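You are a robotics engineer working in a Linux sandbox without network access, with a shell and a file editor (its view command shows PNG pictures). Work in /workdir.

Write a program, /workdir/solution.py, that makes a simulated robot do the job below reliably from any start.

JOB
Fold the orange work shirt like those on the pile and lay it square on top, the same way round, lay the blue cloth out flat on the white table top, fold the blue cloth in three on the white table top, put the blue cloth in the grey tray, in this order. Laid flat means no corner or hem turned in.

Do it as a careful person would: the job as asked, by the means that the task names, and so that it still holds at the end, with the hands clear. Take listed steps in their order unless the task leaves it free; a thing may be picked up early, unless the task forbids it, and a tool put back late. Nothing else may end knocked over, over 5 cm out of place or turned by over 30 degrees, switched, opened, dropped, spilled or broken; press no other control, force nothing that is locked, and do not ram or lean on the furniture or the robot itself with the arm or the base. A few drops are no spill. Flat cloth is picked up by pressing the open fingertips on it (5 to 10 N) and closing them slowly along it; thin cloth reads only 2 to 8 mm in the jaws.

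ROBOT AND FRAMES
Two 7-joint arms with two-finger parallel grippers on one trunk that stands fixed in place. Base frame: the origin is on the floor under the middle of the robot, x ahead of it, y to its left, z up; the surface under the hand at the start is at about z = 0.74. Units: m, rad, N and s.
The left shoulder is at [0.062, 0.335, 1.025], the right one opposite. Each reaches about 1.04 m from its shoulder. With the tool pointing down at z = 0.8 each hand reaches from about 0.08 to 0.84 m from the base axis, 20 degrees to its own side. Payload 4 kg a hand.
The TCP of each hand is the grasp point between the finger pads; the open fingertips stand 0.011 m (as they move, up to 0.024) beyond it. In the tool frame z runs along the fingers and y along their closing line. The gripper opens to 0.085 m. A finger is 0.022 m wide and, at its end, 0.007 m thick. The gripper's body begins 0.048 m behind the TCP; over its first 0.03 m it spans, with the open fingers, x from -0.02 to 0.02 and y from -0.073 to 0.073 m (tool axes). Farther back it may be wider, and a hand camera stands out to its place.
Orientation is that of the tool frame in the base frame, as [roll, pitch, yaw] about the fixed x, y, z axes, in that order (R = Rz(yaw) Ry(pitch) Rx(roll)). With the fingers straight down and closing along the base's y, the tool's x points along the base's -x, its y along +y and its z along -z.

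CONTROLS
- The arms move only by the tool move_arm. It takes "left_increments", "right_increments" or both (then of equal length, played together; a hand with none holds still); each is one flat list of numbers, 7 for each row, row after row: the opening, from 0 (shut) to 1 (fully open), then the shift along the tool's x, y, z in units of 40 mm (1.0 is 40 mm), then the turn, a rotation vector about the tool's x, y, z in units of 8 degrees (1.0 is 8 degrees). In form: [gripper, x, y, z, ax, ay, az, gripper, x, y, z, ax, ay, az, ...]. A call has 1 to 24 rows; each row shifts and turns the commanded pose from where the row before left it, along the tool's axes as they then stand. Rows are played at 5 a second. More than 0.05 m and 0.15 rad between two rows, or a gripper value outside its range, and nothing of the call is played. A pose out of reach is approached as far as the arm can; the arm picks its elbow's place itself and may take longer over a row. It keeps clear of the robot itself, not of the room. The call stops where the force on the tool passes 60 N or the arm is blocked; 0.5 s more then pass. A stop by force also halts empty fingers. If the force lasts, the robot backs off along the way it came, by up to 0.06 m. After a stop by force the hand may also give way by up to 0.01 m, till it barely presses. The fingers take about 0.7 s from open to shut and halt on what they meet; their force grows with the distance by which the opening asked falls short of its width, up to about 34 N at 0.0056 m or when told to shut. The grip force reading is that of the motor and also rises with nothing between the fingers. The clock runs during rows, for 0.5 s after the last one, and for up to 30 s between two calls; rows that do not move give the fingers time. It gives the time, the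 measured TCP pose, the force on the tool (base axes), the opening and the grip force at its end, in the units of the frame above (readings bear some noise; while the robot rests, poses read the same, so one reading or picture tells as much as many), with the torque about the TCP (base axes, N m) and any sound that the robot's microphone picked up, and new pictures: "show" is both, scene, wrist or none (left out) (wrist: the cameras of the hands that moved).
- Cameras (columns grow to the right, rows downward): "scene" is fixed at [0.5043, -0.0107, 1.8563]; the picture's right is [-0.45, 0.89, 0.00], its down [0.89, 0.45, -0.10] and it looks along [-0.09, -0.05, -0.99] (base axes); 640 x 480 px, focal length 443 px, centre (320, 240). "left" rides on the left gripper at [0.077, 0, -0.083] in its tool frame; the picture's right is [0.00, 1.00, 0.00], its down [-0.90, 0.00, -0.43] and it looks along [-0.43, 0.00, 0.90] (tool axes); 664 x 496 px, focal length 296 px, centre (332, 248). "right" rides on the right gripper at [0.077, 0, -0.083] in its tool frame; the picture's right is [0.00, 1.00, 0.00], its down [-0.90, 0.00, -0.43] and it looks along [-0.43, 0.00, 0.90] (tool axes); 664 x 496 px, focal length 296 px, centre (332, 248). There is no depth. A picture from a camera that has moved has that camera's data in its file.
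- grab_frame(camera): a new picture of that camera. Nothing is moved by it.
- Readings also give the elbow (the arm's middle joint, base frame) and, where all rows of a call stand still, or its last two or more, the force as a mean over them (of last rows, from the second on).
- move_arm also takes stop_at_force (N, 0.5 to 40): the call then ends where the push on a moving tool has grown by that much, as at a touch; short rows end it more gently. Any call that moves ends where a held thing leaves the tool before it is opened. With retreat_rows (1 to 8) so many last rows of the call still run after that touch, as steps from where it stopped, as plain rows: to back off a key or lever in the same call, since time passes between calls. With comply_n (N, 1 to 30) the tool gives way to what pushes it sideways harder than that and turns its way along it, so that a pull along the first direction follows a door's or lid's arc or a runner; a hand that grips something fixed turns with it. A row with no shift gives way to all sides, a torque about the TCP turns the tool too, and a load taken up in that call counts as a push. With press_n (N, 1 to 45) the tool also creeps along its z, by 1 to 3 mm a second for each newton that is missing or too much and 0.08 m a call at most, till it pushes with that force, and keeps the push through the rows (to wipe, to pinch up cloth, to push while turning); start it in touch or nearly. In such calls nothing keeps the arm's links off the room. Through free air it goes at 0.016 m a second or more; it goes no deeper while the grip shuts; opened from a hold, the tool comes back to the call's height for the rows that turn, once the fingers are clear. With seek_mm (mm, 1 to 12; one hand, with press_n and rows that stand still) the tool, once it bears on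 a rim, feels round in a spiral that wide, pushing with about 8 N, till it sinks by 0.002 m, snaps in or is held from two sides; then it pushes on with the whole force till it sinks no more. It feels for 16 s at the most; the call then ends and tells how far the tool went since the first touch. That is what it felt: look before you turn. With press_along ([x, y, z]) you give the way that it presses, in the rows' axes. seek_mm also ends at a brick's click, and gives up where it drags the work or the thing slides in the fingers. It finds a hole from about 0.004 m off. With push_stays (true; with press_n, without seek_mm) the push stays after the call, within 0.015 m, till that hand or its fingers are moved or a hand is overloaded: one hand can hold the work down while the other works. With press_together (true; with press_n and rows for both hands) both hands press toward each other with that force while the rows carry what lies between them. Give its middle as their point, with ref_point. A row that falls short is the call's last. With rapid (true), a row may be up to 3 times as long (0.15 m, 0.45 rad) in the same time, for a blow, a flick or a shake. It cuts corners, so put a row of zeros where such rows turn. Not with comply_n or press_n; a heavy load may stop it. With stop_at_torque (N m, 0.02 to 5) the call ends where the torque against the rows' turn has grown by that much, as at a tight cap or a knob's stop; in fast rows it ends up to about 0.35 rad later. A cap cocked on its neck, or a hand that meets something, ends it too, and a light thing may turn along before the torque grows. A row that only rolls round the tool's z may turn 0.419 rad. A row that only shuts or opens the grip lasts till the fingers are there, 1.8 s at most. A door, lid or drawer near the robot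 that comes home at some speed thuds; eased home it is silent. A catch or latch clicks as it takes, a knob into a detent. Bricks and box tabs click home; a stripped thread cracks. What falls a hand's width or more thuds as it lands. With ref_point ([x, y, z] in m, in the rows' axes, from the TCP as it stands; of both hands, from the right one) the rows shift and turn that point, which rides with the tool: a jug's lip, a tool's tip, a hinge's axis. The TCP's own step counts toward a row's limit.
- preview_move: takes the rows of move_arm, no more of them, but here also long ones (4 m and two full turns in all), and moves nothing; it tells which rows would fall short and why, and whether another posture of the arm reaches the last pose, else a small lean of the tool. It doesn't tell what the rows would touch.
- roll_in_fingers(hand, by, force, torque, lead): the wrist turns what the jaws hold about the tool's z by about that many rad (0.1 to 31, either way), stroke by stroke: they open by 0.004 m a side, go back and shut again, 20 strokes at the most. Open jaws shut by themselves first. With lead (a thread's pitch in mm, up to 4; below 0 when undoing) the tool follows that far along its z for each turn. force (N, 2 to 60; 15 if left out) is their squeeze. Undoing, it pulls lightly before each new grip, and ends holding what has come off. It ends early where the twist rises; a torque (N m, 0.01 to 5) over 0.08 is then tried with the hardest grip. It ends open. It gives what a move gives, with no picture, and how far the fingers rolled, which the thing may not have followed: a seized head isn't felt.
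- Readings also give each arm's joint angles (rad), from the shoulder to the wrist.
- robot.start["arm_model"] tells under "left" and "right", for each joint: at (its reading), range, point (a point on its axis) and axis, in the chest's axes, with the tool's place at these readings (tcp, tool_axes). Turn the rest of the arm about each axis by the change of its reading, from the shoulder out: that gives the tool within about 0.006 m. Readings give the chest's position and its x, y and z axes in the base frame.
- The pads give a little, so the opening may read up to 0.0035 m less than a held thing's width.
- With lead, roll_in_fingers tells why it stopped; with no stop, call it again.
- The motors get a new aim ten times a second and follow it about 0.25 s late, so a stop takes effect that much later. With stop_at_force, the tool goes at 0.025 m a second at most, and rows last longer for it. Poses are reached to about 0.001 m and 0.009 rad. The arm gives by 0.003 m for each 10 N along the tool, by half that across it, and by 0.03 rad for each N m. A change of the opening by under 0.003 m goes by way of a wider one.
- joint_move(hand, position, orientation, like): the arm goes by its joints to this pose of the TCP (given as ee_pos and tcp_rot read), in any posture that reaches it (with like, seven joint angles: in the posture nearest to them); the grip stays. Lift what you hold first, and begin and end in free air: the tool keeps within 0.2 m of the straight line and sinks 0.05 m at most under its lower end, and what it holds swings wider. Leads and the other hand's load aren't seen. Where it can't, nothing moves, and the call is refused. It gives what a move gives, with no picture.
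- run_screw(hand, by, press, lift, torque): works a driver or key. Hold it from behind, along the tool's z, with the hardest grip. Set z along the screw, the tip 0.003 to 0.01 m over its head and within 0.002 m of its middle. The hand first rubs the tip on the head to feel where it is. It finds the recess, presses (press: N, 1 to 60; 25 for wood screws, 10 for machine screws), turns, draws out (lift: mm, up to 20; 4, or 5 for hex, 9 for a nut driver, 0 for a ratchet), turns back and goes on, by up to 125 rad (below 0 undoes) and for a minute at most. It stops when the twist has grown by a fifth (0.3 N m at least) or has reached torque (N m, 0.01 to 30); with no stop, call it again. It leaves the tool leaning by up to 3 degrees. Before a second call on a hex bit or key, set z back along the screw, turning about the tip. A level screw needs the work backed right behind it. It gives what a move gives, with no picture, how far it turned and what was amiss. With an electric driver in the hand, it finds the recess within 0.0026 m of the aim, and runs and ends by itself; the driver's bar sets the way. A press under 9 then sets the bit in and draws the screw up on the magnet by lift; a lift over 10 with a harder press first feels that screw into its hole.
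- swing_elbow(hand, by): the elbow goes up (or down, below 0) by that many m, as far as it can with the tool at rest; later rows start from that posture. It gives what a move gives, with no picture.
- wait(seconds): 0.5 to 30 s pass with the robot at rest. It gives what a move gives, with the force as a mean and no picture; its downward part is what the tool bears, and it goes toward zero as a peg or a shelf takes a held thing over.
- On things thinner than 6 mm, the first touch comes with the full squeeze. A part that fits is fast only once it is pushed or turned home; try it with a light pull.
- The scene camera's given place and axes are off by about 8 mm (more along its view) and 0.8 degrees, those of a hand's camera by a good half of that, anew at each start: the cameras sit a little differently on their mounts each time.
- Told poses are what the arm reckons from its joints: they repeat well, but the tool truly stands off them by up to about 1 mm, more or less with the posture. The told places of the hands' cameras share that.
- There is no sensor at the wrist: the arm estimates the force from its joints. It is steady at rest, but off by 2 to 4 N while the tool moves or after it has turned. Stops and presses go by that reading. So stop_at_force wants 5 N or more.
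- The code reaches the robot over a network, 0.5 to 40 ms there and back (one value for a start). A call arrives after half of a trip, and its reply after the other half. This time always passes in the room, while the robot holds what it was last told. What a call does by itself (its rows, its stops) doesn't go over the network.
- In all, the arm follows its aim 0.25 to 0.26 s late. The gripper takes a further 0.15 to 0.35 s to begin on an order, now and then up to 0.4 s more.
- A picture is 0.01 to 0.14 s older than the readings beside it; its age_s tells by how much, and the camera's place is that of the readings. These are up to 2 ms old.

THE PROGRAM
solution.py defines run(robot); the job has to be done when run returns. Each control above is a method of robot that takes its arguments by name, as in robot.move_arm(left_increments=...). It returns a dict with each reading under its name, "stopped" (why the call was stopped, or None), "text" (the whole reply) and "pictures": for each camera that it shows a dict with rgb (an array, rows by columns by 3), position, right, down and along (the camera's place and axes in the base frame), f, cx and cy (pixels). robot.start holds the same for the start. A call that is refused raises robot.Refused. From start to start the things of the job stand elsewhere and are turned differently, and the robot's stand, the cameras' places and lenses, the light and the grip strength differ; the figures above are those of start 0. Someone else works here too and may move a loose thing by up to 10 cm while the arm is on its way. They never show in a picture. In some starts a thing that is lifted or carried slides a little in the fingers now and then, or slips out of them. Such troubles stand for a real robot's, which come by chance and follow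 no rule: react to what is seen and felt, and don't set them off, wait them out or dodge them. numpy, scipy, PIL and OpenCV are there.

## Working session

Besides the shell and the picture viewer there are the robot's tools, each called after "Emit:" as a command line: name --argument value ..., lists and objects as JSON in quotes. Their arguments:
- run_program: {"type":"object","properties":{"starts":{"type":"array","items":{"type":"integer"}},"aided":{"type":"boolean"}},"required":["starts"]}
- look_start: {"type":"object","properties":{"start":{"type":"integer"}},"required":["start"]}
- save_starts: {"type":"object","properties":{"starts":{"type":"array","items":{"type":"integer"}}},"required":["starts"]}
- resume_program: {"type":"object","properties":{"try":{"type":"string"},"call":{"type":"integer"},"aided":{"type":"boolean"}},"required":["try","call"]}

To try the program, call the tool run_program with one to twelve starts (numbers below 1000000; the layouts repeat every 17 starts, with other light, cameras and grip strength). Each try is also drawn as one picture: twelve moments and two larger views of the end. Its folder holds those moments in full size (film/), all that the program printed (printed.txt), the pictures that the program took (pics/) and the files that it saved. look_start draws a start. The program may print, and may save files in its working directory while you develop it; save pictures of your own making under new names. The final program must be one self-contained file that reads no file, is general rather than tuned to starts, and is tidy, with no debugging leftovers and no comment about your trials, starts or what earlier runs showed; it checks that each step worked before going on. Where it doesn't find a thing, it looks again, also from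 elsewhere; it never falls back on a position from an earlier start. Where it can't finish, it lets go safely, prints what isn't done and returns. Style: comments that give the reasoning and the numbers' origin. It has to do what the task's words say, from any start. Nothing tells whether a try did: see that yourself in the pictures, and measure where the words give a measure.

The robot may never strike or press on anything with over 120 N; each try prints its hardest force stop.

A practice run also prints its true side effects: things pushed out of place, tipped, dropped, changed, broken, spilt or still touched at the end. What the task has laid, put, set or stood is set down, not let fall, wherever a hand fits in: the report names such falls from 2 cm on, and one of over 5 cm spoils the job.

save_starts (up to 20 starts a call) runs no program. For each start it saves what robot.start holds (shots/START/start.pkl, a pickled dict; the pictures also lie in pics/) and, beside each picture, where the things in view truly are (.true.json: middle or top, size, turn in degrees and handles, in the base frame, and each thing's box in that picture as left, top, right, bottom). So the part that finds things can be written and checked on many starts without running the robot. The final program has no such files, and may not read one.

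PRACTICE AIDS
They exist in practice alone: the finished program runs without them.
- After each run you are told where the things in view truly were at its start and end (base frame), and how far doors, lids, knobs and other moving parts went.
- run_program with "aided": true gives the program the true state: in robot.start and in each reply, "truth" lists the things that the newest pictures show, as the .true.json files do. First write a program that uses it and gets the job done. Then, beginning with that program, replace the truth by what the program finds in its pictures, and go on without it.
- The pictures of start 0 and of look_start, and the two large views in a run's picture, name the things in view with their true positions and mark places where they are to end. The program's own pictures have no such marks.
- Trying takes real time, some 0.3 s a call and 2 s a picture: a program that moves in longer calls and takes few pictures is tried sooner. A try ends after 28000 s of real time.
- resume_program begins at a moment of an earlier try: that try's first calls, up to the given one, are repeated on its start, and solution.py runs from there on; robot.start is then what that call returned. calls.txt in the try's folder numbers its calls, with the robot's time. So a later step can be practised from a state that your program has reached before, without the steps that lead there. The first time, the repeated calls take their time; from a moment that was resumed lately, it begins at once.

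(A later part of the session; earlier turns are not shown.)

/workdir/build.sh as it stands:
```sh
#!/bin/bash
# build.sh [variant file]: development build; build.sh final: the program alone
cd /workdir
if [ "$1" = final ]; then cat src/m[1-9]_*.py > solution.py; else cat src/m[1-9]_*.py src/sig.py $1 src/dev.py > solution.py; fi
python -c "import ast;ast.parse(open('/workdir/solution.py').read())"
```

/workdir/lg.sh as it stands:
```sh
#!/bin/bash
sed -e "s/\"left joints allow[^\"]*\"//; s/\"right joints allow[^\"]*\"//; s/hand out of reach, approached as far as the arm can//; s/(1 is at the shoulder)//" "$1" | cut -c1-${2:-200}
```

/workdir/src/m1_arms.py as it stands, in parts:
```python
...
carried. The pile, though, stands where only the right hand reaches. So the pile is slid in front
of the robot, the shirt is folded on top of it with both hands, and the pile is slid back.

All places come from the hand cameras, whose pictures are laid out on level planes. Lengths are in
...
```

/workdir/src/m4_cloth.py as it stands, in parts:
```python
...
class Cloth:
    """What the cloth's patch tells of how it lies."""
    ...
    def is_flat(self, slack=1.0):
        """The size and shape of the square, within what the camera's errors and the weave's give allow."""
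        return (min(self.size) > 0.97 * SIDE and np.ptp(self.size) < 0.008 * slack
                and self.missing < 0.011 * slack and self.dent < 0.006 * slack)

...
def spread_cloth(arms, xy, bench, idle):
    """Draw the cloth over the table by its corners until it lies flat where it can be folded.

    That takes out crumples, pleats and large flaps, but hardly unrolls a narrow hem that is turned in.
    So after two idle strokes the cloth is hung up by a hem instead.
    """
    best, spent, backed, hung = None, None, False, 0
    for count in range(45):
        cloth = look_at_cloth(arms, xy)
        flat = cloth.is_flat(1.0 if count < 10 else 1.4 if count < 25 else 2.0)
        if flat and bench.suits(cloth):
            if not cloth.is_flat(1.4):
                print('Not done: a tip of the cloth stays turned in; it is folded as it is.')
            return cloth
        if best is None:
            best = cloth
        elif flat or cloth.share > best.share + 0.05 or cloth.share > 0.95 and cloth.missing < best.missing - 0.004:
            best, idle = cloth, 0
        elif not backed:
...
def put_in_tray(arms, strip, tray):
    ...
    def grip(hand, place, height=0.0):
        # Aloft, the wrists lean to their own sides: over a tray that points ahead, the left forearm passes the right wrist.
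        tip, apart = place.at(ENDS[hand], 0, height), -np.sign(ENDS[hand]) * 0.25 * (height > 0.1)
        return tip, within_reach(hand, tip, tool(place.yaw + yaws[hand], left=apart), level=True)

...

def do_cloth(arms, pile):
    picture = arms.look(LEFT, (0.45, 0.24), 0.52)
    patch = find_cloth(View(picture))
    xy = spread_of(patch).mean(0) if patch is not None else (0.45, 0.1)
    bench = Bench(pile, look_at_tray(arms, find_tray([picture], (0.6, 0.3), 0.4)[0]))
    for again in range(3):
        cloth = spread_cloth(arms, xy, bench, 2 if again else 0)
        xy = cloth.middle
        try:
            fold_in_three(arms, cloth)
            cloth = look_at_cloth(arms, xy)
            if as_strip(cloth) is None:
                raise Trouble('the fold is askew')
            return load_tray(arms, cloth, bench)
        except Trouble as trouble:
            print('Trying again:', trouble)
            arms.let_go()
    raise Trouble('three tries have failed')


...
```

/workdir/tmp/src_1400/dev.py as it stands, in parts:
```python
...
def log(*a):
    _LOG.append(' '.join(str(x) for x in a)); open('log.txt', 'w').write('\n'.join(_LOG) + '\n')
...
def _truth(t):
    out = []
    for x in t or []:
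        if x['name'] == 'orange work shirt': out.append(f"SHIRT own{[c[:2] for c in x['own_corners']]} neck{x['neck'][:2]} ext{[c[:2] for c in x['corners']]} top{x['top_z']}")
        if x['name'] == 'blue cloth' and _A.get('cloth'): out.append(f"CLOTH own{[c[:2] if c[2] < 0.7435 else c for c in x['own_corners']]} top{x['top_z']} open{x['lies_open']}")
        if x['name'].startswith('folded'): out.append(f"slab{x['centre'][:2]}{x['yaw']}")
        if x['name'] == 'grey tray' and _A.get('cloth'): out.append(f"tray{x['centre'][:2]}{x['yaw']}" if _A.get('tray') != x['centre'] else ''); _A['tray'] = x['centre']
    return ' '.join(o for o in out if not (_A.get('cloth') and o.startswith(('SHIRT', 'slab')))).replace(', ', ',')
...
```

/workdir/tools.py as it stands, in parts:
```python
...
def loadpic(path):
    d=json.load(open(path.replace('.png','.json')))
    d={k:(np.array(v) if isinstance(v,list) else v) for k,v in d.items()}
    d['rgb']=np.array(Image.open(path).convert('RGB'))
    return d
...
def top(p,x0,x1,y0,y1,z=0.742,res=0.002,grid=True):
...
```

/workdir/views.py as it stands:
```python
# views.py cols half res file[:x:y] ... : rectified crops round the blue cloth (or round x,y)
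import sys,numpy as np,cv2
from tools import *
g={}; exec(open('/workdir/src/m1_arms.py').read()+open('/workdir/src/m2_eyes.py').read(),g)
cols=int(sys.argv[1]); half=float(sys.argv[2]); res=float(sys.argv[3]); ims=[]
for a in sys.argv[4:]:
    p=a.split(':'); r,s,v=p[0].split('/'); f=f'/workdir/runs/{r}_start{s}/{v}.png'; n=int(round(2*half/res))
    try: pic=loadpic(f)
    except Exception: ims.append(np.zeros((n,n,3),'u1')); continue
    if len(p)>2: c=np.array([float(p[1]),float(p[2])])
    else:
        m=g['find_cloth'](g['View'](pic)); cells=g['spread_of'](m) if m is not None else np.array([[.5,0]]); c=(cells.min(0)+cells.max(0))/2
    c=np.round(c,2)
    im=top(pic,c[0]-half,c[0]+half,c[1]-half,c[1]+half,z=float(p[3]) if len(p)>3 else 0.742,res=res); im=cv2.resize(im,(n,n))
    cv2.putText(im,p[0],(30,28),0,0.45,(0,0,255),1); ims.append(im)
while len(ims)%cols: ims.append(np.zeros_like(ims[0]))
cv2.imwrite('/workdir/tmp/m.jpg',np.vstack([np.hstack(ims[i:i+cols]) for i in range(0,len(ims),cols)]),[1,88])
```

View /workdir/runs/082_start14/film.png

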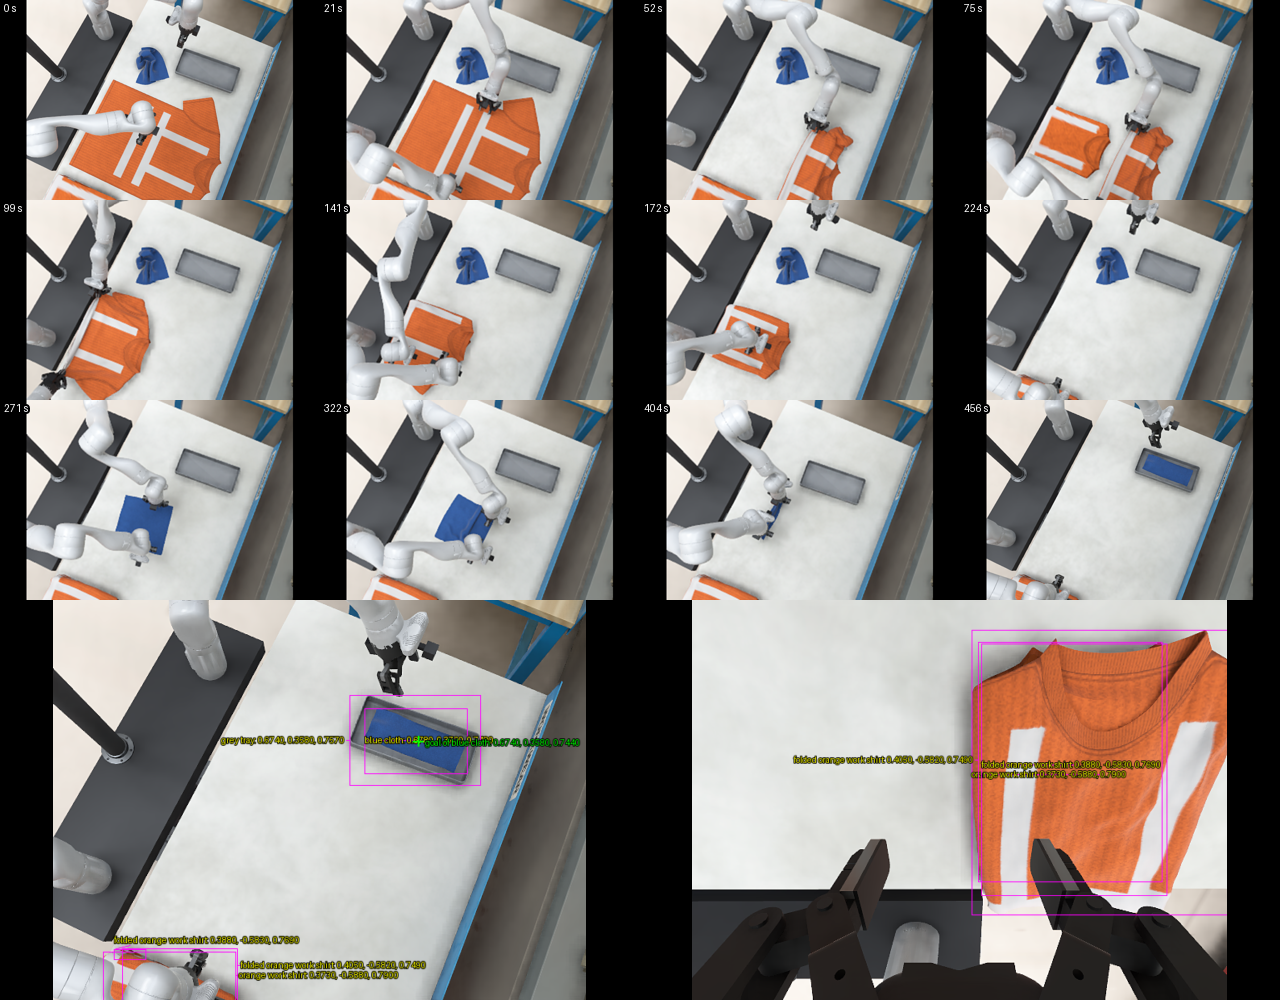

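```bash
cd /workdir; for s in 14; do echo == $s; ./lg.sh runs/082_start$s/log.txt 300 | grep -v "find_tray\|^  v[0-9]* [lr] *$\|ways_round\|locate\|^  v" | sed -e 's/look_at_cloth ([^)]*) -> //; s/CLOTH own//; s/ -> None//' | cut -c1-130; done; grep -h "^  !" runs/082_*/log.txt | cut -c1-200; grep -c joint_move runs/082_*/joints.txt
```

```text
== 14
[14s c3] survey () -> (P(0.565,-0.172,0.0),P(0.233,-0.588,0.0))
  stroke 0.50>0.00 l[0.557, 0.046, 0.749] gap 3.2 10.4s
  stroke 0.50>0.00 r[0.554, -0.352, 0.744] gap 4.0 8.7s
  holds [2.0, 4.0]
[48s c11] clear_the_front (P(0.594,-0.153,0.0),P(0.233,-0.588,0.0)) -> P(0.633,-0.230,0.0)
[65s c17] push_pile (P(0.244,-0.591,1.5),P(0.244,-0.200,0.0))
[69s c20] find_fold_edge (.,P(0.633,-0.230,0.0),P(0.231,-0.212,3.4)) -> P(0.621,-0.233,-1.7)
  stroke 0.55>0.00 l[0.643, -0.034, 0.751] gap 4.0 9.5s
  stroke 0.55>0.00 r[0.629, -0.434, 0.745] gap 3.6 6.3s
  holds [3.6, 3.6]
[101s c26] lay_on_pile (P(0.621,-0.233,-1.7),P(0.231,-0.212,3.4))
  stroke 0.85>0.00 l[0.238, -0.11, 0.786] gap 6.8 r[0.455, -0.092, 0.787] gap 6.4 12.5s
  holds [6.0, 6.0]
[132s c34] fold_side (P(0.236,-0.227,3.6),P(0.231,-0.212,3.4),1)
[136s c36] overhang (.,P(0.231,-0.212,3.4)) -> {1:0.020,-1:0.088,0:0.007}
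  stroke 0.85>0.00 l[0.245, -0.314, 0.786] gap 6.8 r[0.462, -0.293, 0.787] gap 6.8 10.8s
  holds [6.4, 6.8]
[162s c42] fold_side (P(0.228,-0.161,2.6),P(0.231,-0.212,3.4),-1)
[167s c44] overhang (.,P(0.231,-0.212,3.4)) -> {1:0.002,-1:-0.001,0:-0.003}
[167s c44] overhang (.,P(0.231,-0.212,3.4)) -> {1:0.002,-1:-0.001,0:-0.003}
[192s c54] push_pile (P(0.231,-0.212,3.4),P(0.244,-0.591,1.5))
[205s c62] Cloth(P(0.390,0.262,25.7) sh 0.415 size 0.177 0.217 dent 0.058 miss 0.054 [1.4, 1.1] False)
[235s c70] wipe r [[0.36, 0.16], [0.34, 0.06], [0.41, -0.01], [0.49, -0.06], [0.57, -0.12], [0.61, -0.15]]
[239s c72] Cloth(P(0.477,-0.059,11.3) sh 0.751 size 0.256 0.262 dent 0.005 miss 0.105 [1.5, 1.2, 1.2] False)
[246s c75] wipe r [[0.45, -0.1], [0.4, -0.18], [0.35, -0.26], [0.33, -0.28]]
[251s c79] Cloth(P(0.358,-0.240,9.1) sh 0.761 size 0.259 0.257 dent 0.006 miss 0.096 [1.2, 1.0, 1.3] False)
[262s c83] wipe l [[0.45, -0.12], [0.5, -0.03], [0.55, 0.05], [0.57, 0.07]]
[266s c85] Cloth(P(0.478,-0.059,10.1) sh 0.988 size 0.260 0.261 dent 0.002 miss 0.008 [1.1, 1.5, 1.2, 1.0] True)
  stroke 0.42>0.00 l[0.486, 0.06, 0.743] gap 1.6 r[0.526, -0.168, 0.743] gap 1.6 3.3s
  !c88 ['stopped in row 13 (left hand): the held thing left the tool; the commanded pose is now the measured one'] [0.347 0.043 0.
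[286s c93] Cloth(P(0.400,-0.080,6.7) sh 0.407 size 0.111 0.268 dent 0.004 miss 0.012 [1.4, 1.4, 1.6] False)
  stroke 0.42>0.00 l[0.438, 0.005, 0.744] gap 8.0 r[0.453, -0.154, 0.743] gap 2.4 3.3s
  stroke 0.00>0.42 l[0.436, 0.017, 0.741] gap 36.9 3.3s
  stroke 0.38>0.00 l[0.433, 0.009, 0.744] gap 4.8 3.6s
  stroke 0.00>0.38 l[0.431, 0.022, 0.742] gap 33.2 3.2s
  stroke 0.48>0.00 l[0.433, 0.006, 0.744] gap 2.7 3.5s
  stroke 0.00>0.42 l[0.6, 0.034, 0.741] gap 35.6 r[0.599, -0.16, 0.742] gap 36.4 4.1s
[322s c104] hang_by_hem ((C(0.469,-0.198,1.4),C(0.437,0.052,1.4)))
[326s c106] Cloth(P(0.491,-0.051,-0.1) sh 0.863 size 0.258 0.243 dent 0.009 miss 0.019 [1.4, 1.7, 1.6, 1.6] False)
[332s c109] wipe r [[0.6, -0.14], [0.66, -0.21], [0.68, -0.23]]
[336s c111] Cloth(P(0.576,-0.139,-2.4) sh 0.925 size 0.256 0.260 dent 0.006 miss 0.020 [1.1, 1.7, 2.0, 1.4] False)
[347s c115] wipe l [[0.47, -0.02], [0.4, 0.05], [0.39, 0.07]]
[352s c119] Cloth(P(0.493,-0.051,-3.4) sh 0.979 size 0.260 0.262 dent 0.004 miss 0.011 [1.4, 1.6, 2.5, 1.5] True)
  stroke 0.42>0.00 l[0.53, 0.063, 0.743] gap 2.4 r[0.513, -0.17, 0.743] gap 2.4 3.3s
  stroke 0.00>0.22 l[0.377, 0.079, 0.745] gap 19.2 r[0.37, -0.166, 0.744] gap 18.8 2.6s
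[365s c123] fold_in_three ()
[371s c127] Cloth(P(0.409,-0.043,-2.3) sh 0.382 size 0.266 0.100 dent 0.003 miss 0.008 [1.8, 1.8, 1.4] False)
[375s c129] loading_spot (P(0.677,0.359,4.0)) -> [0.628, 0.259, 0.74]
[386s c136] slide_tray (P(0.677,0.359,4.0),[0.628, 0.259, 0.74]) -> P(0.632,0.260,4.0)
[390s c138] Cloth(P(0.410,-0.044,-2.5) sh 0.382 size 0.266 0.099 dent 0.003 miss 0.008 [1.3, 1.9, 2.7, 1.2] False)
  stroke 0.90>0.00 l[0.414, 0.051, 0.745] gap 6.8 r[0.407, -0.136, 0.744] gap 6.8 10.1s
  holds [6.4, 6.0]
  stroke 0.00>0.90 l[0.727, 0.267, 0.738] gap 76.8 r[0.539, 0.254, 0.739] gap 77.2 5.7s
[436s c151] put_in_tray (P(0.410,-0.044,87.5),P(0.632,0.260,4.0))
[440s c153] Cloth(P(0.636,0.266,2.7) sh 0.398 size 0.271 0.102 dent 0.003 miss 0.006 [1.4, 1.1, 1.0, 1.6] False)
[456s c166] slide_tray (P(0.632,0.260,4.0),[0.678, 0.359, 0.74]) -> P(0.677,0.359,3.0)
real 1872
  !c88 ['stopped in row 13 (left hand): the held thing left the tool; the commanded pose is now the measured one'] [0.347 0.043 0.771] [ 0.392 -0.198  0.774]
runs/082_start11/joints.txt:5
runs/082_start13/joints.txt:3
runs/082_start14/joints.txt:3
runs/082_start2/joints.txt:5
```

```bash
cd /workdir && python - <<'E'
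import re,glob
from collections import Counter
res=[];allg=Counter()
for f in sorted(glob.glob('runs/0[5-8]*/log.txt')):
    L=open(f).read().split('\n')
    for i,l in enumerate(L):
        if 'Cloth(P' in l and l.rstrip().endswith('True)'):
            g={};j=i+1;slip=None;n=0
            while j<len(L) and (L[j].startswith('  stroke') or L[j].startswith('  !') or L[j].startswith('  holds')):
                if L[j].startswith('  stroke') and '>0.00' in L[j]:
                    n+=1
                    for h,x in re.findall(r'([lr])\[[^\]]*\] gap ([\d.]+)',L[j]): g[h]=float(x); allg[round(float(x)/0.4)*0.4 if float(x)<3.4 else 9]+=1
                if 'held thing' in L[j]: slip=L[j][:50]
                j+=1
            if len(g)==2:
                nxt=[x for x in L[j:j+6] if 'Cloth(P' in x]
                sz=re.search(r'size (\S+) (\S+)',nxt[0]).groups() if nxt else None
                res.append((min(g.values()),g,n,slip,sz,f[5:-8]))
for r in sorted(res,key=lambda r:r[0]): print(r[1],r[2],'SLIP' if r[3] else '',sorted(r[4] or []),r[5])
print(sorted(allg.items()))
E
```

```text
{'l': 1.1, 'r': 2.9} 2  ['0.085', '0.284'] 065_start100
{'l': 2.0, 'r': 1.1} 3  ['0.098', '0.262'] 078_start3
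{'l': 1.5, 'r': 1.2} 1  ['0.088', '0.281'] 077_start122
{'l': 1.2, 'r': 2.4} 1 SLIP ['0.105', '0.263'] 078_start14
{'l': 1.4, 'r': 2.0} 1  ['0.104', '0.270'] 065_start101
{'l': 2.5, 'r': 1.4} 5  ['0.093', '0.272'] 077_start113
{'l': 1.4, 'r': 2.5} 3  ['0.088', '0.280'] 078_start13
{'l': 1.5, 'r': 2.1} 3  ['0.102', '0.282'] 051_start37
{'l': 2.5, 'r': 1.5} 3  ['0.098', '0.270'] 054_start27
{'l': 1.5, 'r': 2.1} 4  ['0.082', '0.269'] 078_start7
{'l': 2.7, 'r': 1.6} 4  ['0.102', '0.274'] 050_start28
{'l': 2.4, 'r': 1.6} 1  ['0.091', '0.273'] 063_start56
{'l': 1.6, 'r': 2.4} 4  ['0.100', '0.272'] 063_start78
{'l': 2.7, 'r': 1.6} 1  ['0.093', '0.268'] 078_start14
{'l': 1.6, 'r': 1.6} 1 SLIP ['0.111', '0.268'] 082_start14
{'l': 1.7, 'r': 2.3} 1  ['0.097', '0.272'] 082_start2
{'l': 2.4, 'r': 1.8} 1  ['0.093', '0.279'] 078_start9
{'l': 1.9, 'r': 1.9} 1  ['0.124', '0.275'] 054_start31
{'l': 1.9, 'r': 2.4} 3  ['0.110', '0.281'] 054_start31
{'l': 2.0, 'r': 2.3} 2  ['0.097', '0.268'] 078_start2
{'l': 2.5, 'r': 2.2} 4  ['0.088', '0.267'] 078_start13
{'l': 2.3, 'r': 2.3} 3  ['0.092', '0.263'] 061_start49
{'l': 2.3, 'r': 3.1} 1  ['0.100', '0.275'] 061_start53
{'l': 2.7, 'r': 2.3} 3  ['0.097', '0.266'] 063_start52
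{'l': 2.4, 'r': 2.4} 3  ['0.101', '0.276'] 053_start37
{'l': 2.4, 'r': 2.4} 3  ['0.100', '0.272'] 061_start61
{'l': 2.4, 'r': 2.4} 2  ['0.098', '0.267'] 063_start66
{'l': 2.4, 'r': 2.4} 4  ['0.098', '0.281'] 065_start103
{'l': 2.4, 'r': 2.4} 4  ['0.103', '0.274'] 077_start122
{'l': 2.4, 'r': 2.4} 1  ['0.100', '0.266'] 082_start14
{'l': 2.5, 'r': 2.5} 1  ['0.091', '0.275'] 077_start113
{'l': 2.5, 'r': 2.5} 1  ['0.096', '0.274'] 078_start11
{'l': 2.5, 'r': 2.5} 1  ['0.097', '0.275'] 082_start11
{'l': 2.5, 'r': 2.5} 4  ['0.097', '0.273'] 082_start13
{'l': 2.7, 'r': 2.7} 2  ['0.106', '0.277'] 052_start28
{'l': 3.6, 'r': 6.0} 4  ['0.090', '0.275'] 065_start102
[(0.0, 25), (1.2000000000000002, 7), (1.6, 12), (2.0, 8), (2.4000000000000004, 36), (2.8000000000000003, 6), (3.2, 1), (9, 45)]
```

```bash
cd /workdir && for s in 13 11 2 14; do grep "^  v.*SHIRT" runs/082_start$s/log.txt | tail -1 | cut -c1-330; done; python views.py 4 0.22 0.001 $(for s in 13 11 2 14; do v=$(grep "^  v.*SHIRT" runs/082_start$s/log.txt | tail -1 | awk '{print $1}'); y=$(python -c "print({13:-0.786,11:-0.686,2:-0.686,14:-0.586}[$s])"); echo 082/$s/$v:0.39:$y:0.805; done)
```

```text
  v09 r SHIRT own[[0.538,-0.748],[0.509,-0.815],[0.406,-0.756],[0.442,-0.841]] neck[0.554,-0.785] ext[[0.532,-0.64],[0.22,-0.674],[0.224,-0.943],[0.542,-0.932]] top0.817 slab[0.392,-0.785]-88.0 slab[0.408,-0.783]-89.0
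  v09 r SHIRT own[[0.538,-0.613],[0.511,-0.699],[0.402,-0.624],[0.45,-0.709]] neck[0.549,-0.678] ext[[0.523,-0.521],[0.226,-0.553],[0.232,-0.83],[0.532,-0.814]] top0.825 slab[0.392,-0.676]-88.0 slab[0.408,-0.675]-89.0
  v09 r SHIRT own[[0.523,-0.664],[0.5,-0.695],[0.407,-0.636],[0.428,-0.717]] neck[0.551,-0.675] ext[[0.535,-0.53],[0.228,-0.557],[0.219,-0.821],[0.539,-0.818]] top0.823 slab[0.389,-0.677]-88.0
  v09 r SHIRT own[[0.52,-0.521],[0.501,-0.611],[0.412,-0.542],[0.441,-0.618]] neck[0.562,-0.588] ext[[0.53,-0.435],[0.205,-0.476],[0.209,-0.732],[0.539,-0.727]] top0.819 slab[0.388,-0.583]-87.0 slab[0.405,-0.582]-89.0
```

View /workdir/tmp/m.jpg

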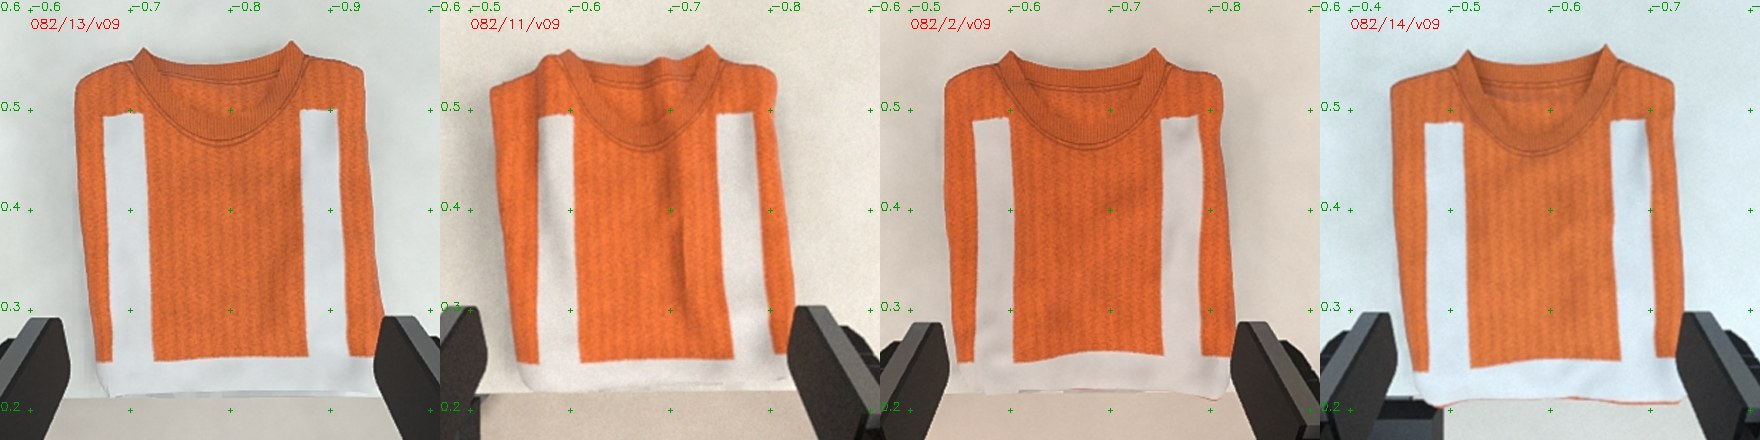

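```bash
cd /workdir && ls runs/082_start14/pics | head -8; ls runs/082_start14/pics | wc -l; ls runs/082_start14/film | head -20; cat runs/082_start14/pics/$(ls runs/082_start14/pics | grep json | tail -1) | head -c 600; cat views.py; ./build.sh final; python -m pyflakes solution.py 2>&1 | head; awk 'length>125' solution.py | wc -l; grep -n "print(" solution.py
```

```text
000_left.json
000_left.png
000_right.json
000_right.png
000_scene.json
000_scene.png
005_right.json
005_right.png
70
00_0s.png
01_21s.png
02_52s.png
03_75s.png
04_99s.png
05_141s.png
06_172s.png
07_224s.png
08_271s.png
09_322s.png
10_404s.png
11_456s.png
{"position": [0.6269, 0.357, 1.1904], "right": [0.006, -1.0, -0.0028], "down": [-1.0, -0.006, 0.0], "along": [-0.0, 0.0028, -1.0], "f": 295.7, "cx": 332.0, "cy": 248.0, "age_s": 0.04}# views.py cols half res file[:x:y] ... : rectified crops round the blue cloth (or round x,y)
import sys,numpy as np,cv2
from tools import *
g={}; exec(open('/workdir/src/m1_arms.py').read()+open('/workdir/src/m2_eyes.py').read(),g)
cols=int(sys.argv[1]); half=float(sys.argv[2]); res=float(sys.argv[3]); ims=[]
for a in sys.argv[4:]:
    p=a.split(':'); r,s,v=p[0].split('/'); f=f'/workdir/runs/{r}_start{s}/{v}.png'; n=int(round(2*half/res))
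    try: pic=loadpic(f)
    except Exception: ims.append(np.zeros((n,n,3),'u1')); continue
    if len(p)>2: c=np.array([float(p[1]),float(p[2])])
    else:
        m=g['find_cloth'](g['View'](pic)); cells=g['spread_of'](m) if m is not None else np.array([[.5,0]]); c=(cells.min(0)+cells.max(0))/2
    c=np.round(c,2)
    im=top(pic,c[0]-half,c[0]+half,c[1]-half,c[1]+half,z=float(p[3]) if len(p)>3 else 0.742,res=res); im=cv2.resize(im,(n,n))
    cv2.putText(im,p[0],(30,28),0,0.45,(0,0,255),1); ims.append(im)
while len(ims)%cols: ims.append(np.zeros_like(ims[0]))
cv2.imwrite('/workdir/tmp/m.jpg',np.vstack([np.hstack(ims[i:i+cols]) for i in range(0,len(ims),cols)]),[1,88])
python3.13: No module named pyflakes
1
1063:                print('Not done: a tip of the cloth stays turned in; it is folded as it is.')
1092:            print('Trying again:', trouble)
1264:            print('Trying again:', trouble)
1282:        print(f'Not done: {left_over} ({trouble}).')
```

```bash
cd /workdir && python - <<'E'
s=open('src/m1_arms.py').read()
s=s.replace("""of the robot, the shirt is folded on top of it with both hands, and the pile is slid back.
""","""of the robot, the shirt is folded on top of it with both hands, and the pile is slid back. Likewise
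a tray that only the left hand reaches is drawn near to be loaded, and then put back.
""")
open('src/m1_arms.py','w').write(s)
s=open('src/m4_cloth.py').read()
s=s.replace("""        # Aloft, the wrists lean to their own sides: over a tray that points ahead, the left forearm passes the right wrist.
""","""        # Over a tray that points ahead, the left forearm has to pass the right wrist; so aloft the wrists lean apart.
""")
s=s.replace("""    So after two idle strokes the cloth is hung up by a hem instead.
""","""    So after two idle strokes the cloth is hung up by a hem instead; `idle` is the count to begin with.
""")
s=s.replace("""        flat = cloth.is_flat(1.0 if count < 10 else 1.4 if count < 25 else 2.0)
""","""        # A small fault that outlasts many strokes is the weave's or the camera's, or will not come out.
        flat = cloth.is_flat(1.0 if count < 10 else 1.4 if count < 25 else 2.0)
""")
s=s.replace("""def do_cloth(arms, pile):
    picture""","""def do_cloth(arms, pile):
    \"\"\"Spread the cloth, fold it and load it. Where the fold or the loading goes wrong, it is spread afresh.\"\"\"
    picture""")
open('src/m4_cloth.py','w').write(s)
E
./build.sh final; awk 'length>122{print NR": "length}' solution.py; cp -r src tmp/src_1625
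cat > check.py <<'E'
# check.py RUN: shirt on the pile, cloth last seen open, cloth folded, cloth in the tray; one row a start
import sys,glob,os,numpy as np,cv2
from tools import *
g={}; exec(open('/workdir/solution.py').read(),g)
rows=[];n=300
def crop(pic,c,half,z,text):
    c=np.round(c,2); im=cv2.resize(top(pic,c[0]-half,c[0]+half,c[1]-half,c[1]+half,z=z,res=2*half/n),(n,n)); cv2.putText(im,text,(30,n-8),0,0.45,(0,0,255),1); return im
dirs=sorted(glob.glob(f'/workdir/runs/{sys.argv[1]}_start*'))
if len(sys.argv)>2: dirs=[d for d in dirs if d.split('start')[-1] in sys.argv[2:]]
for d in dirs:
    name=d.split('start')[-1]
    fs=[f for f in sorted(glob.glob(d+'/pics/*.png')) if not os.path.basename(f).startswith('000')]
    pics=[loadpic(f) for f in fs]
    first=next((i for i,f in enumerate(fs) if f.endswith('left.png')),len(fs))
    sh=pics[first-1]; ims=[crop(sh,np.array(sh['position'][:2]),0.23,0.805,name+' '+os.path.basename(fs[first-1])[:3])]
    cl=[]
    for f,p in zip(fs[first:],pics[first:]):
        if p['position'][2]<1.1: continue
        v=g['View'](p); m=g['find_cloth'](v)
        if m is not None and v.seen[m].all() and v.seen[cv2.dilate(m.astype('u1'),g['disc'](0.004))>0].all(): cl.append((os.path.basename(f)[:3],p,g['Cloth'](m)))
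    op=[i for i,c in enumerate(cl) if c[2].share>0.9]
    pick=[op[-1],min(op[-1]+1,len(cl)-1),len(cl)-1] if op else [len(cl)-1]*3 if cl else []
    txt=name+': '
    for i in pick:
        k,p,c=cl[i]; ims.append(crop(p,c.place.origin[:2],0.2,0.745,k)); txt+=f'[{k} {min(c.size):.3f}x{max(c.size):.3f} miss {c.missing:.3f} dent {c.dent:.3f}] '
    while len(ims)<4: ims.append(np.zeros_like(ims[0]))
    print(txt); rows.append(np.vstack(ims))
cv2.imwrite('/workdir/tmp/m.jpg',np.hstack(rows),[1,88])
E
```

```text
325: 123
491: 123
932: 125
939: 123
1112: 126
1184: 124
1228: 123
```

Emit:
run_program --starts '[204,205,207,208,209,210,211,212]' --aided false

```text
start 204: the program ran to its end; ended at 644 s after 227 calls; force stops 0; side effects: none; picture: runs/083_start204/film.png
truly, at the start (base frame, m): orange work shirt middle [0.645, -0.35, 0.742], its own corners (two of the hem, then the upper outer ends) [[0.278, -0.101, 0.742], [0.278, -0.599, 0.742], [0.827, -0.712, 0.741], [0.827, 0.012, 0.741]], the middle of its top edge [0.959, -0.35, 0.742], 100% lying open; blue cloth middle [0.419, 0.057, 0.753], its own corners [[0.337, 0.132, 0.742], [0.384, 0.055, 0.741], [0.396, -0.066, 0.741], [0.552, 0.037, 0.741]], 43% lying open; white table top top [0.63, -0.35, 0.74], turned -90.0 degrees; wash tray top [0.561, 0.265, 0.744], turned 2.0 degrees; grey tray middle [0.561, 0.265, 0.757], turned 2.0 degrees
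truly, at the end (base frame, m): orange work shirt middle [0.418, -0.783, 0.79], its own corners (two of the hem, then the upper outer ends) [[0.556, -0.751, 0.781], [0.55, -0.804, 0.781], [0.453, -0.733, 0.791], [0.463, -0.82, 0.78]], the middle of its top edge [0.6, -0.783, 0.781], 29% lying open; blue cloth middle [0.559, 0.263, 0.749], its own corners [[0.426, 0.298, 0.745], [0.682, 0.294, 0.745], [0.692, 0.218, 0.75], [0.437, 0.211, 0.753]], 35% lying open; white table top top [0.63, -0.35, 0.74], turned -90.0 degrees; wash tray top [0.561, 0.265, 0.744], turned 1.0 degrees; grey tray middle [0.561, 0.265, 0.757], turned 1.0 degrees; folded orange work shirt middle [0.436, -0.781, 0.769], turned -88.0 degrees; folded orange work shirt middle [0.453, -0.779, 0.749], turned -89.0 degrees
Trying again: the cloth has come unfolded

start 205: the program ran to its end; ended at 389 s after 136 calls; force stops 0; side effects: none; picture: runs/083_start205/film.png
truly, at the start (base frame, m): orange work shirt middle [0.645, -0.15, 0.742], its own corners (two of the hem, then the upper outer ends) [[0.278, 0.099, 0.742], [0.278, -0.399, 0.742], [0.827, -0.512, 0.741], [0.827, 0.212, 0.741]], the middle of its top edge [0.959, -0.15, 0.742], 100% lying open; blue cloth middle [0.418, 0.257, 0.754], its own corners [[0.337, 0.332, 0.742], [0.384, 0.255, 0.741], [0.396, 0.134, 0.741], [0.492, 0.234, 0.787]], 39% lying open; white table top top [0.63, -0.15, 0.74], turned -90.0 degrees; wash tray top [0.58, 0.33, 0.744], turned -90.0 degrees; grey tray middle [0.58, 0.33, 0.757], turned -90.0 degrees
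truly, at the end (base frame, m): orange work shirt middle [0.421, -0.597, 0.79], its own corners (two of the hem, then the upper outer ends) [[0.587, -0.537, 0.781], [0.554, -0.613, 0.781], [0.433, -0.558, 0.794], [0.481, -0.635, 0.78]], the middle of its top edge [0.595, -0.586, 0.781], 28% lying open; blue cloth middle [0.584, 0.334, 0.748], its own corners [[0.59, 0.46, 0.745], [0.532, 0.215, 0.745], [0.599, 0.202, 0.748], [0.629, 0.457, 0.751]], 37% lying open; white table top top [0.63, -0.15, 0.74], turned -90.0 degrees; wash tray top [0.58, 0.33, 0.744], turned -90.0 degrees; folded orange work shirt middle [0.437, -0.582, 0.769], turned -88.0 degrees; folded orange work shirt middle [0.454, -0.581, 0.749], turned -90.0 degrees; grey tray middle [0.58, 0.33, 0.757], turned -90.0 degrees
Trying again: stopped in row 3 (right hand): the held thing left the tool; the commanded pose is now the measured one

start 207: the program ran to its end; ended at 360 s after 122 calls; force stops 0; side effects: none; picture: runs/083_start207/film.png
truly, at the start (base frame, m): orange work shirt middle [0.645, -0.3, 0.742], its own corners (two of the hem, then the upper outer ends) [[0.278, -0.051, 0.742], [0.278, -0.549, 0.742], [0.827, -0.662, 0.741], [0.827, 0.062, 0.741]], the middle of its top edge [0.959, -0.3, 0.742], 100% lying open; blue cloth middle [0.419, 0.107, 0.753], its own corners [[0.337, 0.182, 0.742], [0.384, 0.105, 0.741], [0.396, -0.016, 0.741], [0.552, 0.087, 0.741]], 43% lying open; white table top top [0.63, -0.3, 0.74], turned -90.0 degrees; wash tray top [0.714, 0.315, 0.744], turned 138.0 degrees; grey tray middle [0.714, 0.315, 0.757], turned 138.0 degrees
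truly, at the end (base frame, m): orange work shirt middle [0.42, -0.738, 0.79], its own corners (two of the hem, then the upper outer ends) [[0.585, -0.653, 0.781], [0.532, -0.756, 0.781], [0.462, -0.688, 0.784], [0.488, -0.769, 0.78]], the middle of its top edge [0.607, -0.74, 0.781], 30% lying open; blue cloth middle [0.702, 0.31, 0.749], its own corners [[0.826, 0.247, 0.759], [0.65, 0.436, 0.746], [0.575, 0.358, 0.745], [0.757, 0.193, 0.747]], 36% lying open; white table top top [0.63, -0.3, 0.74], turned -90.0 degrees; wash tray top [0.71, 0.32, 0.744], turned 139.0 degrees; grey tray middle [0.71, 0.32, 0.757], turned 139.0 degrees; folded orange work shirt middle [0.441, -0.73, 0.769], turned -89.0 degrees; folded orange work shirt middle [0.457, -0.729, 0.749], turned -90.0 degrees

start 208: the program ran to its end; ended at 352 s after 125 calls; force stops 0; side effects: none; picture: runs/083_start208/film.png
truly, at the start (base frame, m): orange work shirt middle [0.645, -0.3, 0.742], its own corners (two of the hem, then the upper outer ends) [[0.278, -0.051, 0.742], [0.278, -0.549, 0.742], [0.827, -0.662, 0.741], [0.827, 0.062, 0.741]], the middle of its top edge [0.959, -0.3, 0.742], 100% lying open; blue cloth middle [0.419, 0.107, 0.753], its own corners [[0.337, 0.182, 0.742], [0.384, 0.105, 0.741], [0.396, -0.016, 0.741], [0.552, 0.087, 0.741]], 43% lying open; white table top top [0.63, -0.3, 0.74], turned -90.0 degrees; wash tray top [0.692, 0.263, 0.744], turned 170.0 degrees; grey tray middle [0.692, 0.263, 0.757], turned 170.0 degrees; folded orange work shirt middle [0.437, -0.736, 0.769], turned -89.0 degrees; folded orange work shirt middle [0.455, -0.743, 0.749], turned -91.0 degrees
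truly, at the end (base frame, m): orange work shirt middle [0.428, -0.752, 0.791], its own corners (two of the hem, then the upper outer ends) [[0.589, -0.728, 0.781], [0.557, -0.759, 0.784], [0.455, -0.705, 0.793], [0.483, -0.783, 0.78]], the middle of its top edge [0.604, -0.737, 0.782], 28% lying open; blue cloth middle [0.709, 0.286, 0.747], its own corners [[0.581, 0.252, 0.753], [0.84, 0.252, 0.748], [0.835, 0.326, 0.745], [0.589, 0.327, 0.745]], 36% lying open; white table top top [0.63, -0.3, 0.74], turned -90.0 degrees; wash tray top [0.697, 0.267, 0.744], turned 175.0 degrees; grey tray middle [0.697, 0.267, 0.757], turned 175.0 degrees; folded orange work shirt middle [0.439, -0.737, 0.769], turned -89.0 degrees; folded orange work shirt middle [0.456, -0.736, 0.749], turned -89.0 degrees

start 209: the program ran to its end; ended at 382 s after 136 calls; force stops 0; side effects: none; picture: runs/083_start209/film.png
truly, at the start (base frame, m): orange work shirt middle [0.595, -0.2, 0.742], its own corners (two of the hem, then the upper outer ends) [[0.228, 0.049, 0.742], [0.228, -0.449, 0.742], [0.777, -0.562, 0.741], [0.777, 0.162, 0.741]], the middle of its top edge [0.909, -0.2, 0.742], 100% lying open; blue cloth middle [0.369, 0.207, 0.753], its own corners [[0.287, 0.282, 0.742], [0.334, 0.205, 0.741], [0.346, 0.084, 0.741], [0.502, 0.187, 0.741]], 43% lying open; white table top top [0.58, -0.2, 0.74], turned -90.0 degrees; wash tray top [0.64, 0.294, 0.744], turned -1.0 degrees; grey tray middle [0.64, 0.294, 0.757], turned -1.0 degrees
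truly, at the end (base frame, m): orange work shirt middle [0.372, -0.634, 0.791], its own corners (two of the hem, then the upper outer ends) [[0.5, -0.595, 0.781], [0.5, -0.65, 0.781], [0.431, -0.58, 0.789], [0.434, -0.65, 0.786]], the middle of its top edge [0.558, -0.624, 0.781], 30% lying open; blue cloth middle [0.64, 0.315, 0.751], its own corners [[0.758, 0.364, 0.745], [0.519, 0.358, 0.75], [0.506, 0.262, 0.745], [0.767, 0.258, 0.749]], 36% lying open; white table top top [0.58, -0.2, 0.74], turned -90.0 degrees; wash tray top [0.641, 0.299, 0.744], turned -2.0 degrees; folded orange work shirt middle [0.393, -0.625, 0.769], turned -88.0 degrees; folded orange work shirt middle [0.409, -0.624, 0.749], turned -89.0 degrees; grey tray middle [0.641, 0.299, 0.757], turned -2.0 degrees

start 210: the program ran to its end; ended at 417 s after 149 calls; force stops 0; side effects: none; picture: runs/083_start210/film.png
truly, at the start (base frame, m): orange work shirt middle [0.645, -0.35, 0.742], its own corners (two of the hem, then the upper outer ends) [[0.278, -0.101, 0.742], [0.278, -0.599, 0.742], [0.827, -0.712, 0.741], [0.827, 0.012, 0.741]], the middle of its top edge [0.959, -0.35, 0.742], 100% lying open; blue cloth middle [0.419, 0.057, 0.753], its own corners [[0.337, 0.132, 0.742], [0.384, 0.055, 0.741], [0.396, -0.066, 0.741], [0.552, 0.037, 0.741]], 43% lying open; white table top top [0.63, -0.35, 0.74], turned -90.0 degrees; wash tray top [0.715, 0.128, 0.744], turned -5.0 degrees; grey tray middle [0.715, 0.128, 0.757], turned -5.0 degrees
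truly, at the end (base frame, m): orange work shirt middle [0.427, -0.779, 0.791], its own corners (two of the hem, then the upper outer ends) [[0.59, -0.729, 0.781], [0.561, -0.797, 0.78], [0.468, -0.727, 0.789], [0.492, -0.825, 0.78]], the middle of its top edge [0.606, -0.773, 0.781], 28% lying open; blue cloth middle [0.721, 0.15, 0.747], its own corners [[0.585, 0.189, 0.745], [0.595, 0.093, 0.746], [0.856, 0.107, 0.748], [0.849, 0.201, 0.745]], 38% lying open; white table top top [0.63, -0.35, 0.74], turned -90.0 degrees; wash tray top [0.721, 0.138, 0.744], turned 0.0 degrees; grey tray middle [0.721, 0.138, 0.757], turned 0.0 degrees; folded orange work shirt middle [0.439, -0.777, 0.769], turned -88.0 degrees; folded orange work shirt middle [0.455, -0.776, 0.749], turned -89.0 degrees

start 211: the program ran to its end; ended at 347 s after 104 calls; force stops 0; side effects: none; picture: runs/083_start211/film.png
truly, at the start (base frame, m): orange work shirt middle [0.645, -0.35, 0.742], its own corners (two of the hem, then the upper outer ends) [[0.278, -0.101, 0.742], [0.278, -0.599, 0.742], [0.827, -0.712, 0.741], [0.827, 0.012, 0.741]], the middle of its top edge [0.959, -0.35, 0.742], 100% lying open; blue cloth middle [0.419, 0.057, 0.753], its own corners [[0.337, 0.132, 0.742], [0.384, 0.055, 0.741], [0.396, -0.066, 0.741], [0.552, 0.037, 0.741]], 43% lying open; white table top top [0.63, -0.35, 0.74], turned -90.0 degrees; wash tray top [0.695, 0.262, 0.744], turned 43.0 degrees; grey tray middle [0.695, 0.262, 0.757], turned 43.0 degrees
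truly, at the end (base frame, m): orange work shirt middle [0.425, -0.788, 0.791], its own corners (two of the hem, then the upper outer ends) [[0.576, -0.74, 0.781], [0.55, -0.843, 0.794], [0.462, -0.742, 0.79], [0.477, -0.812, 0.78]], the middle of its top edge [0.599, -0.787, 0.781], 29% lying open; blue cloth middle [0.683, 0.278, 0.751], its own corners [[0.624, 0.156, 0.75], [0.787, 0.348, 0.745], [0.761, 0.382, 0.752], [0.582, 0.216, 0.745]], 32% lying open; white table top top [0.63, -0.35, 0.74], turned -90.0 degrees; wash tray top [0.695, 0.262, 0.744], turned 43.0 degrees; grey tray middle [0.695, 0.262, 0.757], turned 43.0 degrees; folded orange work shirt middle [0.438, -0.781, 0.769], turned -88.0 degrees; folded orange work shirt middle [0.455, -0.78, 0.749], turned -89.0 degrees

start 212: the program ran to its end; ended at 413 s after 129 calls; force stops 0; side effects: none; picture: runs/083_start212/film.png
truly, at the start (base frame, m): orange work shirt middle [0.595, -0.3, 0.742], its own corners (two of the hem, then the upper outer ends) [[0.228, -0.051, 0.742], [0.228, -0.549, 0.742], [0.777, -0.662, 0.741], [0.777, 0.062, 0.741]], the middle of its top edge [0.909, -0.3, 0.742], 100% lying open; blue cloth middle [0.369, 0.107, 0.753], its own corners [[0.287, 0.182, 0.742], [0.334, 0.105, 0.741], [0.346, -0.016, 0.741], [0.502, 0.087, 0.741]], 43% lying open; white table top top [0.58, -0.3, 0.74], turned -90.0 degrees; wash tray top [0.532, 0.318, 0.744], turned -173.0 degrees; grey tray middle [0.532, 0.318, 0.757], turned -173.0 degrees
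truly, at the end (base frame, m): orange work shirt middle [0.387, -0.746, 0.79], its own corners (two of the hem, then the upper outer ends) [[0.56, -0.675, 0.781], [0.528, -0.777, 0.781], [0.408, -0.705, 0.788], [0.438, -0.79, 0.78]], the middle of its top edge [0.559, -0.743, 0.788], 28% lying open; blue cloth middle [0.533, 0.326, 0.748], its own corners [[0.408, 0.277, 0.76], [0.667, 0.315, 0.748], [0.652, 0.376, 0.745], [0.407, 0.354, 0.745]], 36% lying open; white table top top [0.58, -0.3, 0.74], turned -90.0 degrees; wash tray top [0.532, 0.318, 0.744], turned -173.0 degrees; grey tray middle [0.532, 0.318, 0.757], turned -173.0 degrees; folded orange work shirt middle [0.389, -0.736, 0.769], turned -88.0 degrees; folded orange work shirt middle [0.406, -0.735, 0.749], turned -89.0 degrees
```

```bash
cd /workdir; python check.py 083
```

```text
204: [226 0.261x0.261 miss 0.008 dent 0.005] [242 0.098x0.268 miss 0.009 dent 0.008] [269 0.102x0.272 miss 0.012 dent 0.004] 
205: [138 0.266x0.270 miss 0.010 dent 0.005] [147 0.094x0.276 miss 0.005 dent 0.003] [170 0.102x0.271 miss 0.009 dent 0.004] 
207: [095 0.265x0.265 miss 0.009 dent 0.003] [103 0.099x0.281 miss 0.012 dent 0.008] [153 0.109x0.282 miss 0.013 dent 0.010] 
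208: [101 0.267x0.268 miss 0.011 dent 0.003] [112 0.098x0.272 miss 0.007 dent 0.002] [156 0.100x0.276 miss 0.007 dent 0.004] 
209: [118 0.262x0.264 miss 0.009 dent 0.003] [125 0.093x0.275 miss 0.014 dent 0.003] [170 0.106x0.264 miss 0.013 dent 0.013] 
210: [117 0.265x0.266 miss 0.010 dent 0.003] [139 0.098x0.268 miss 0.007 dent 0.004] [182 0.102x0.271 miss 0.007 dent 0.003] 
211: [098 0.264x0.266 miss 0.009 dent 0.005] [111 0.097x0.268 miss 0.004 dent 0.003] [133 0.097x0.272 miss 0.012 dent 0.009] 
212: [126 0.260x0.261 miss 0.007 dent 0.003] [133 0.095x0.264 miss 0.005 dent 0.003] [162 0.097x0.270 miss 0.008 dent 0.003] 
```

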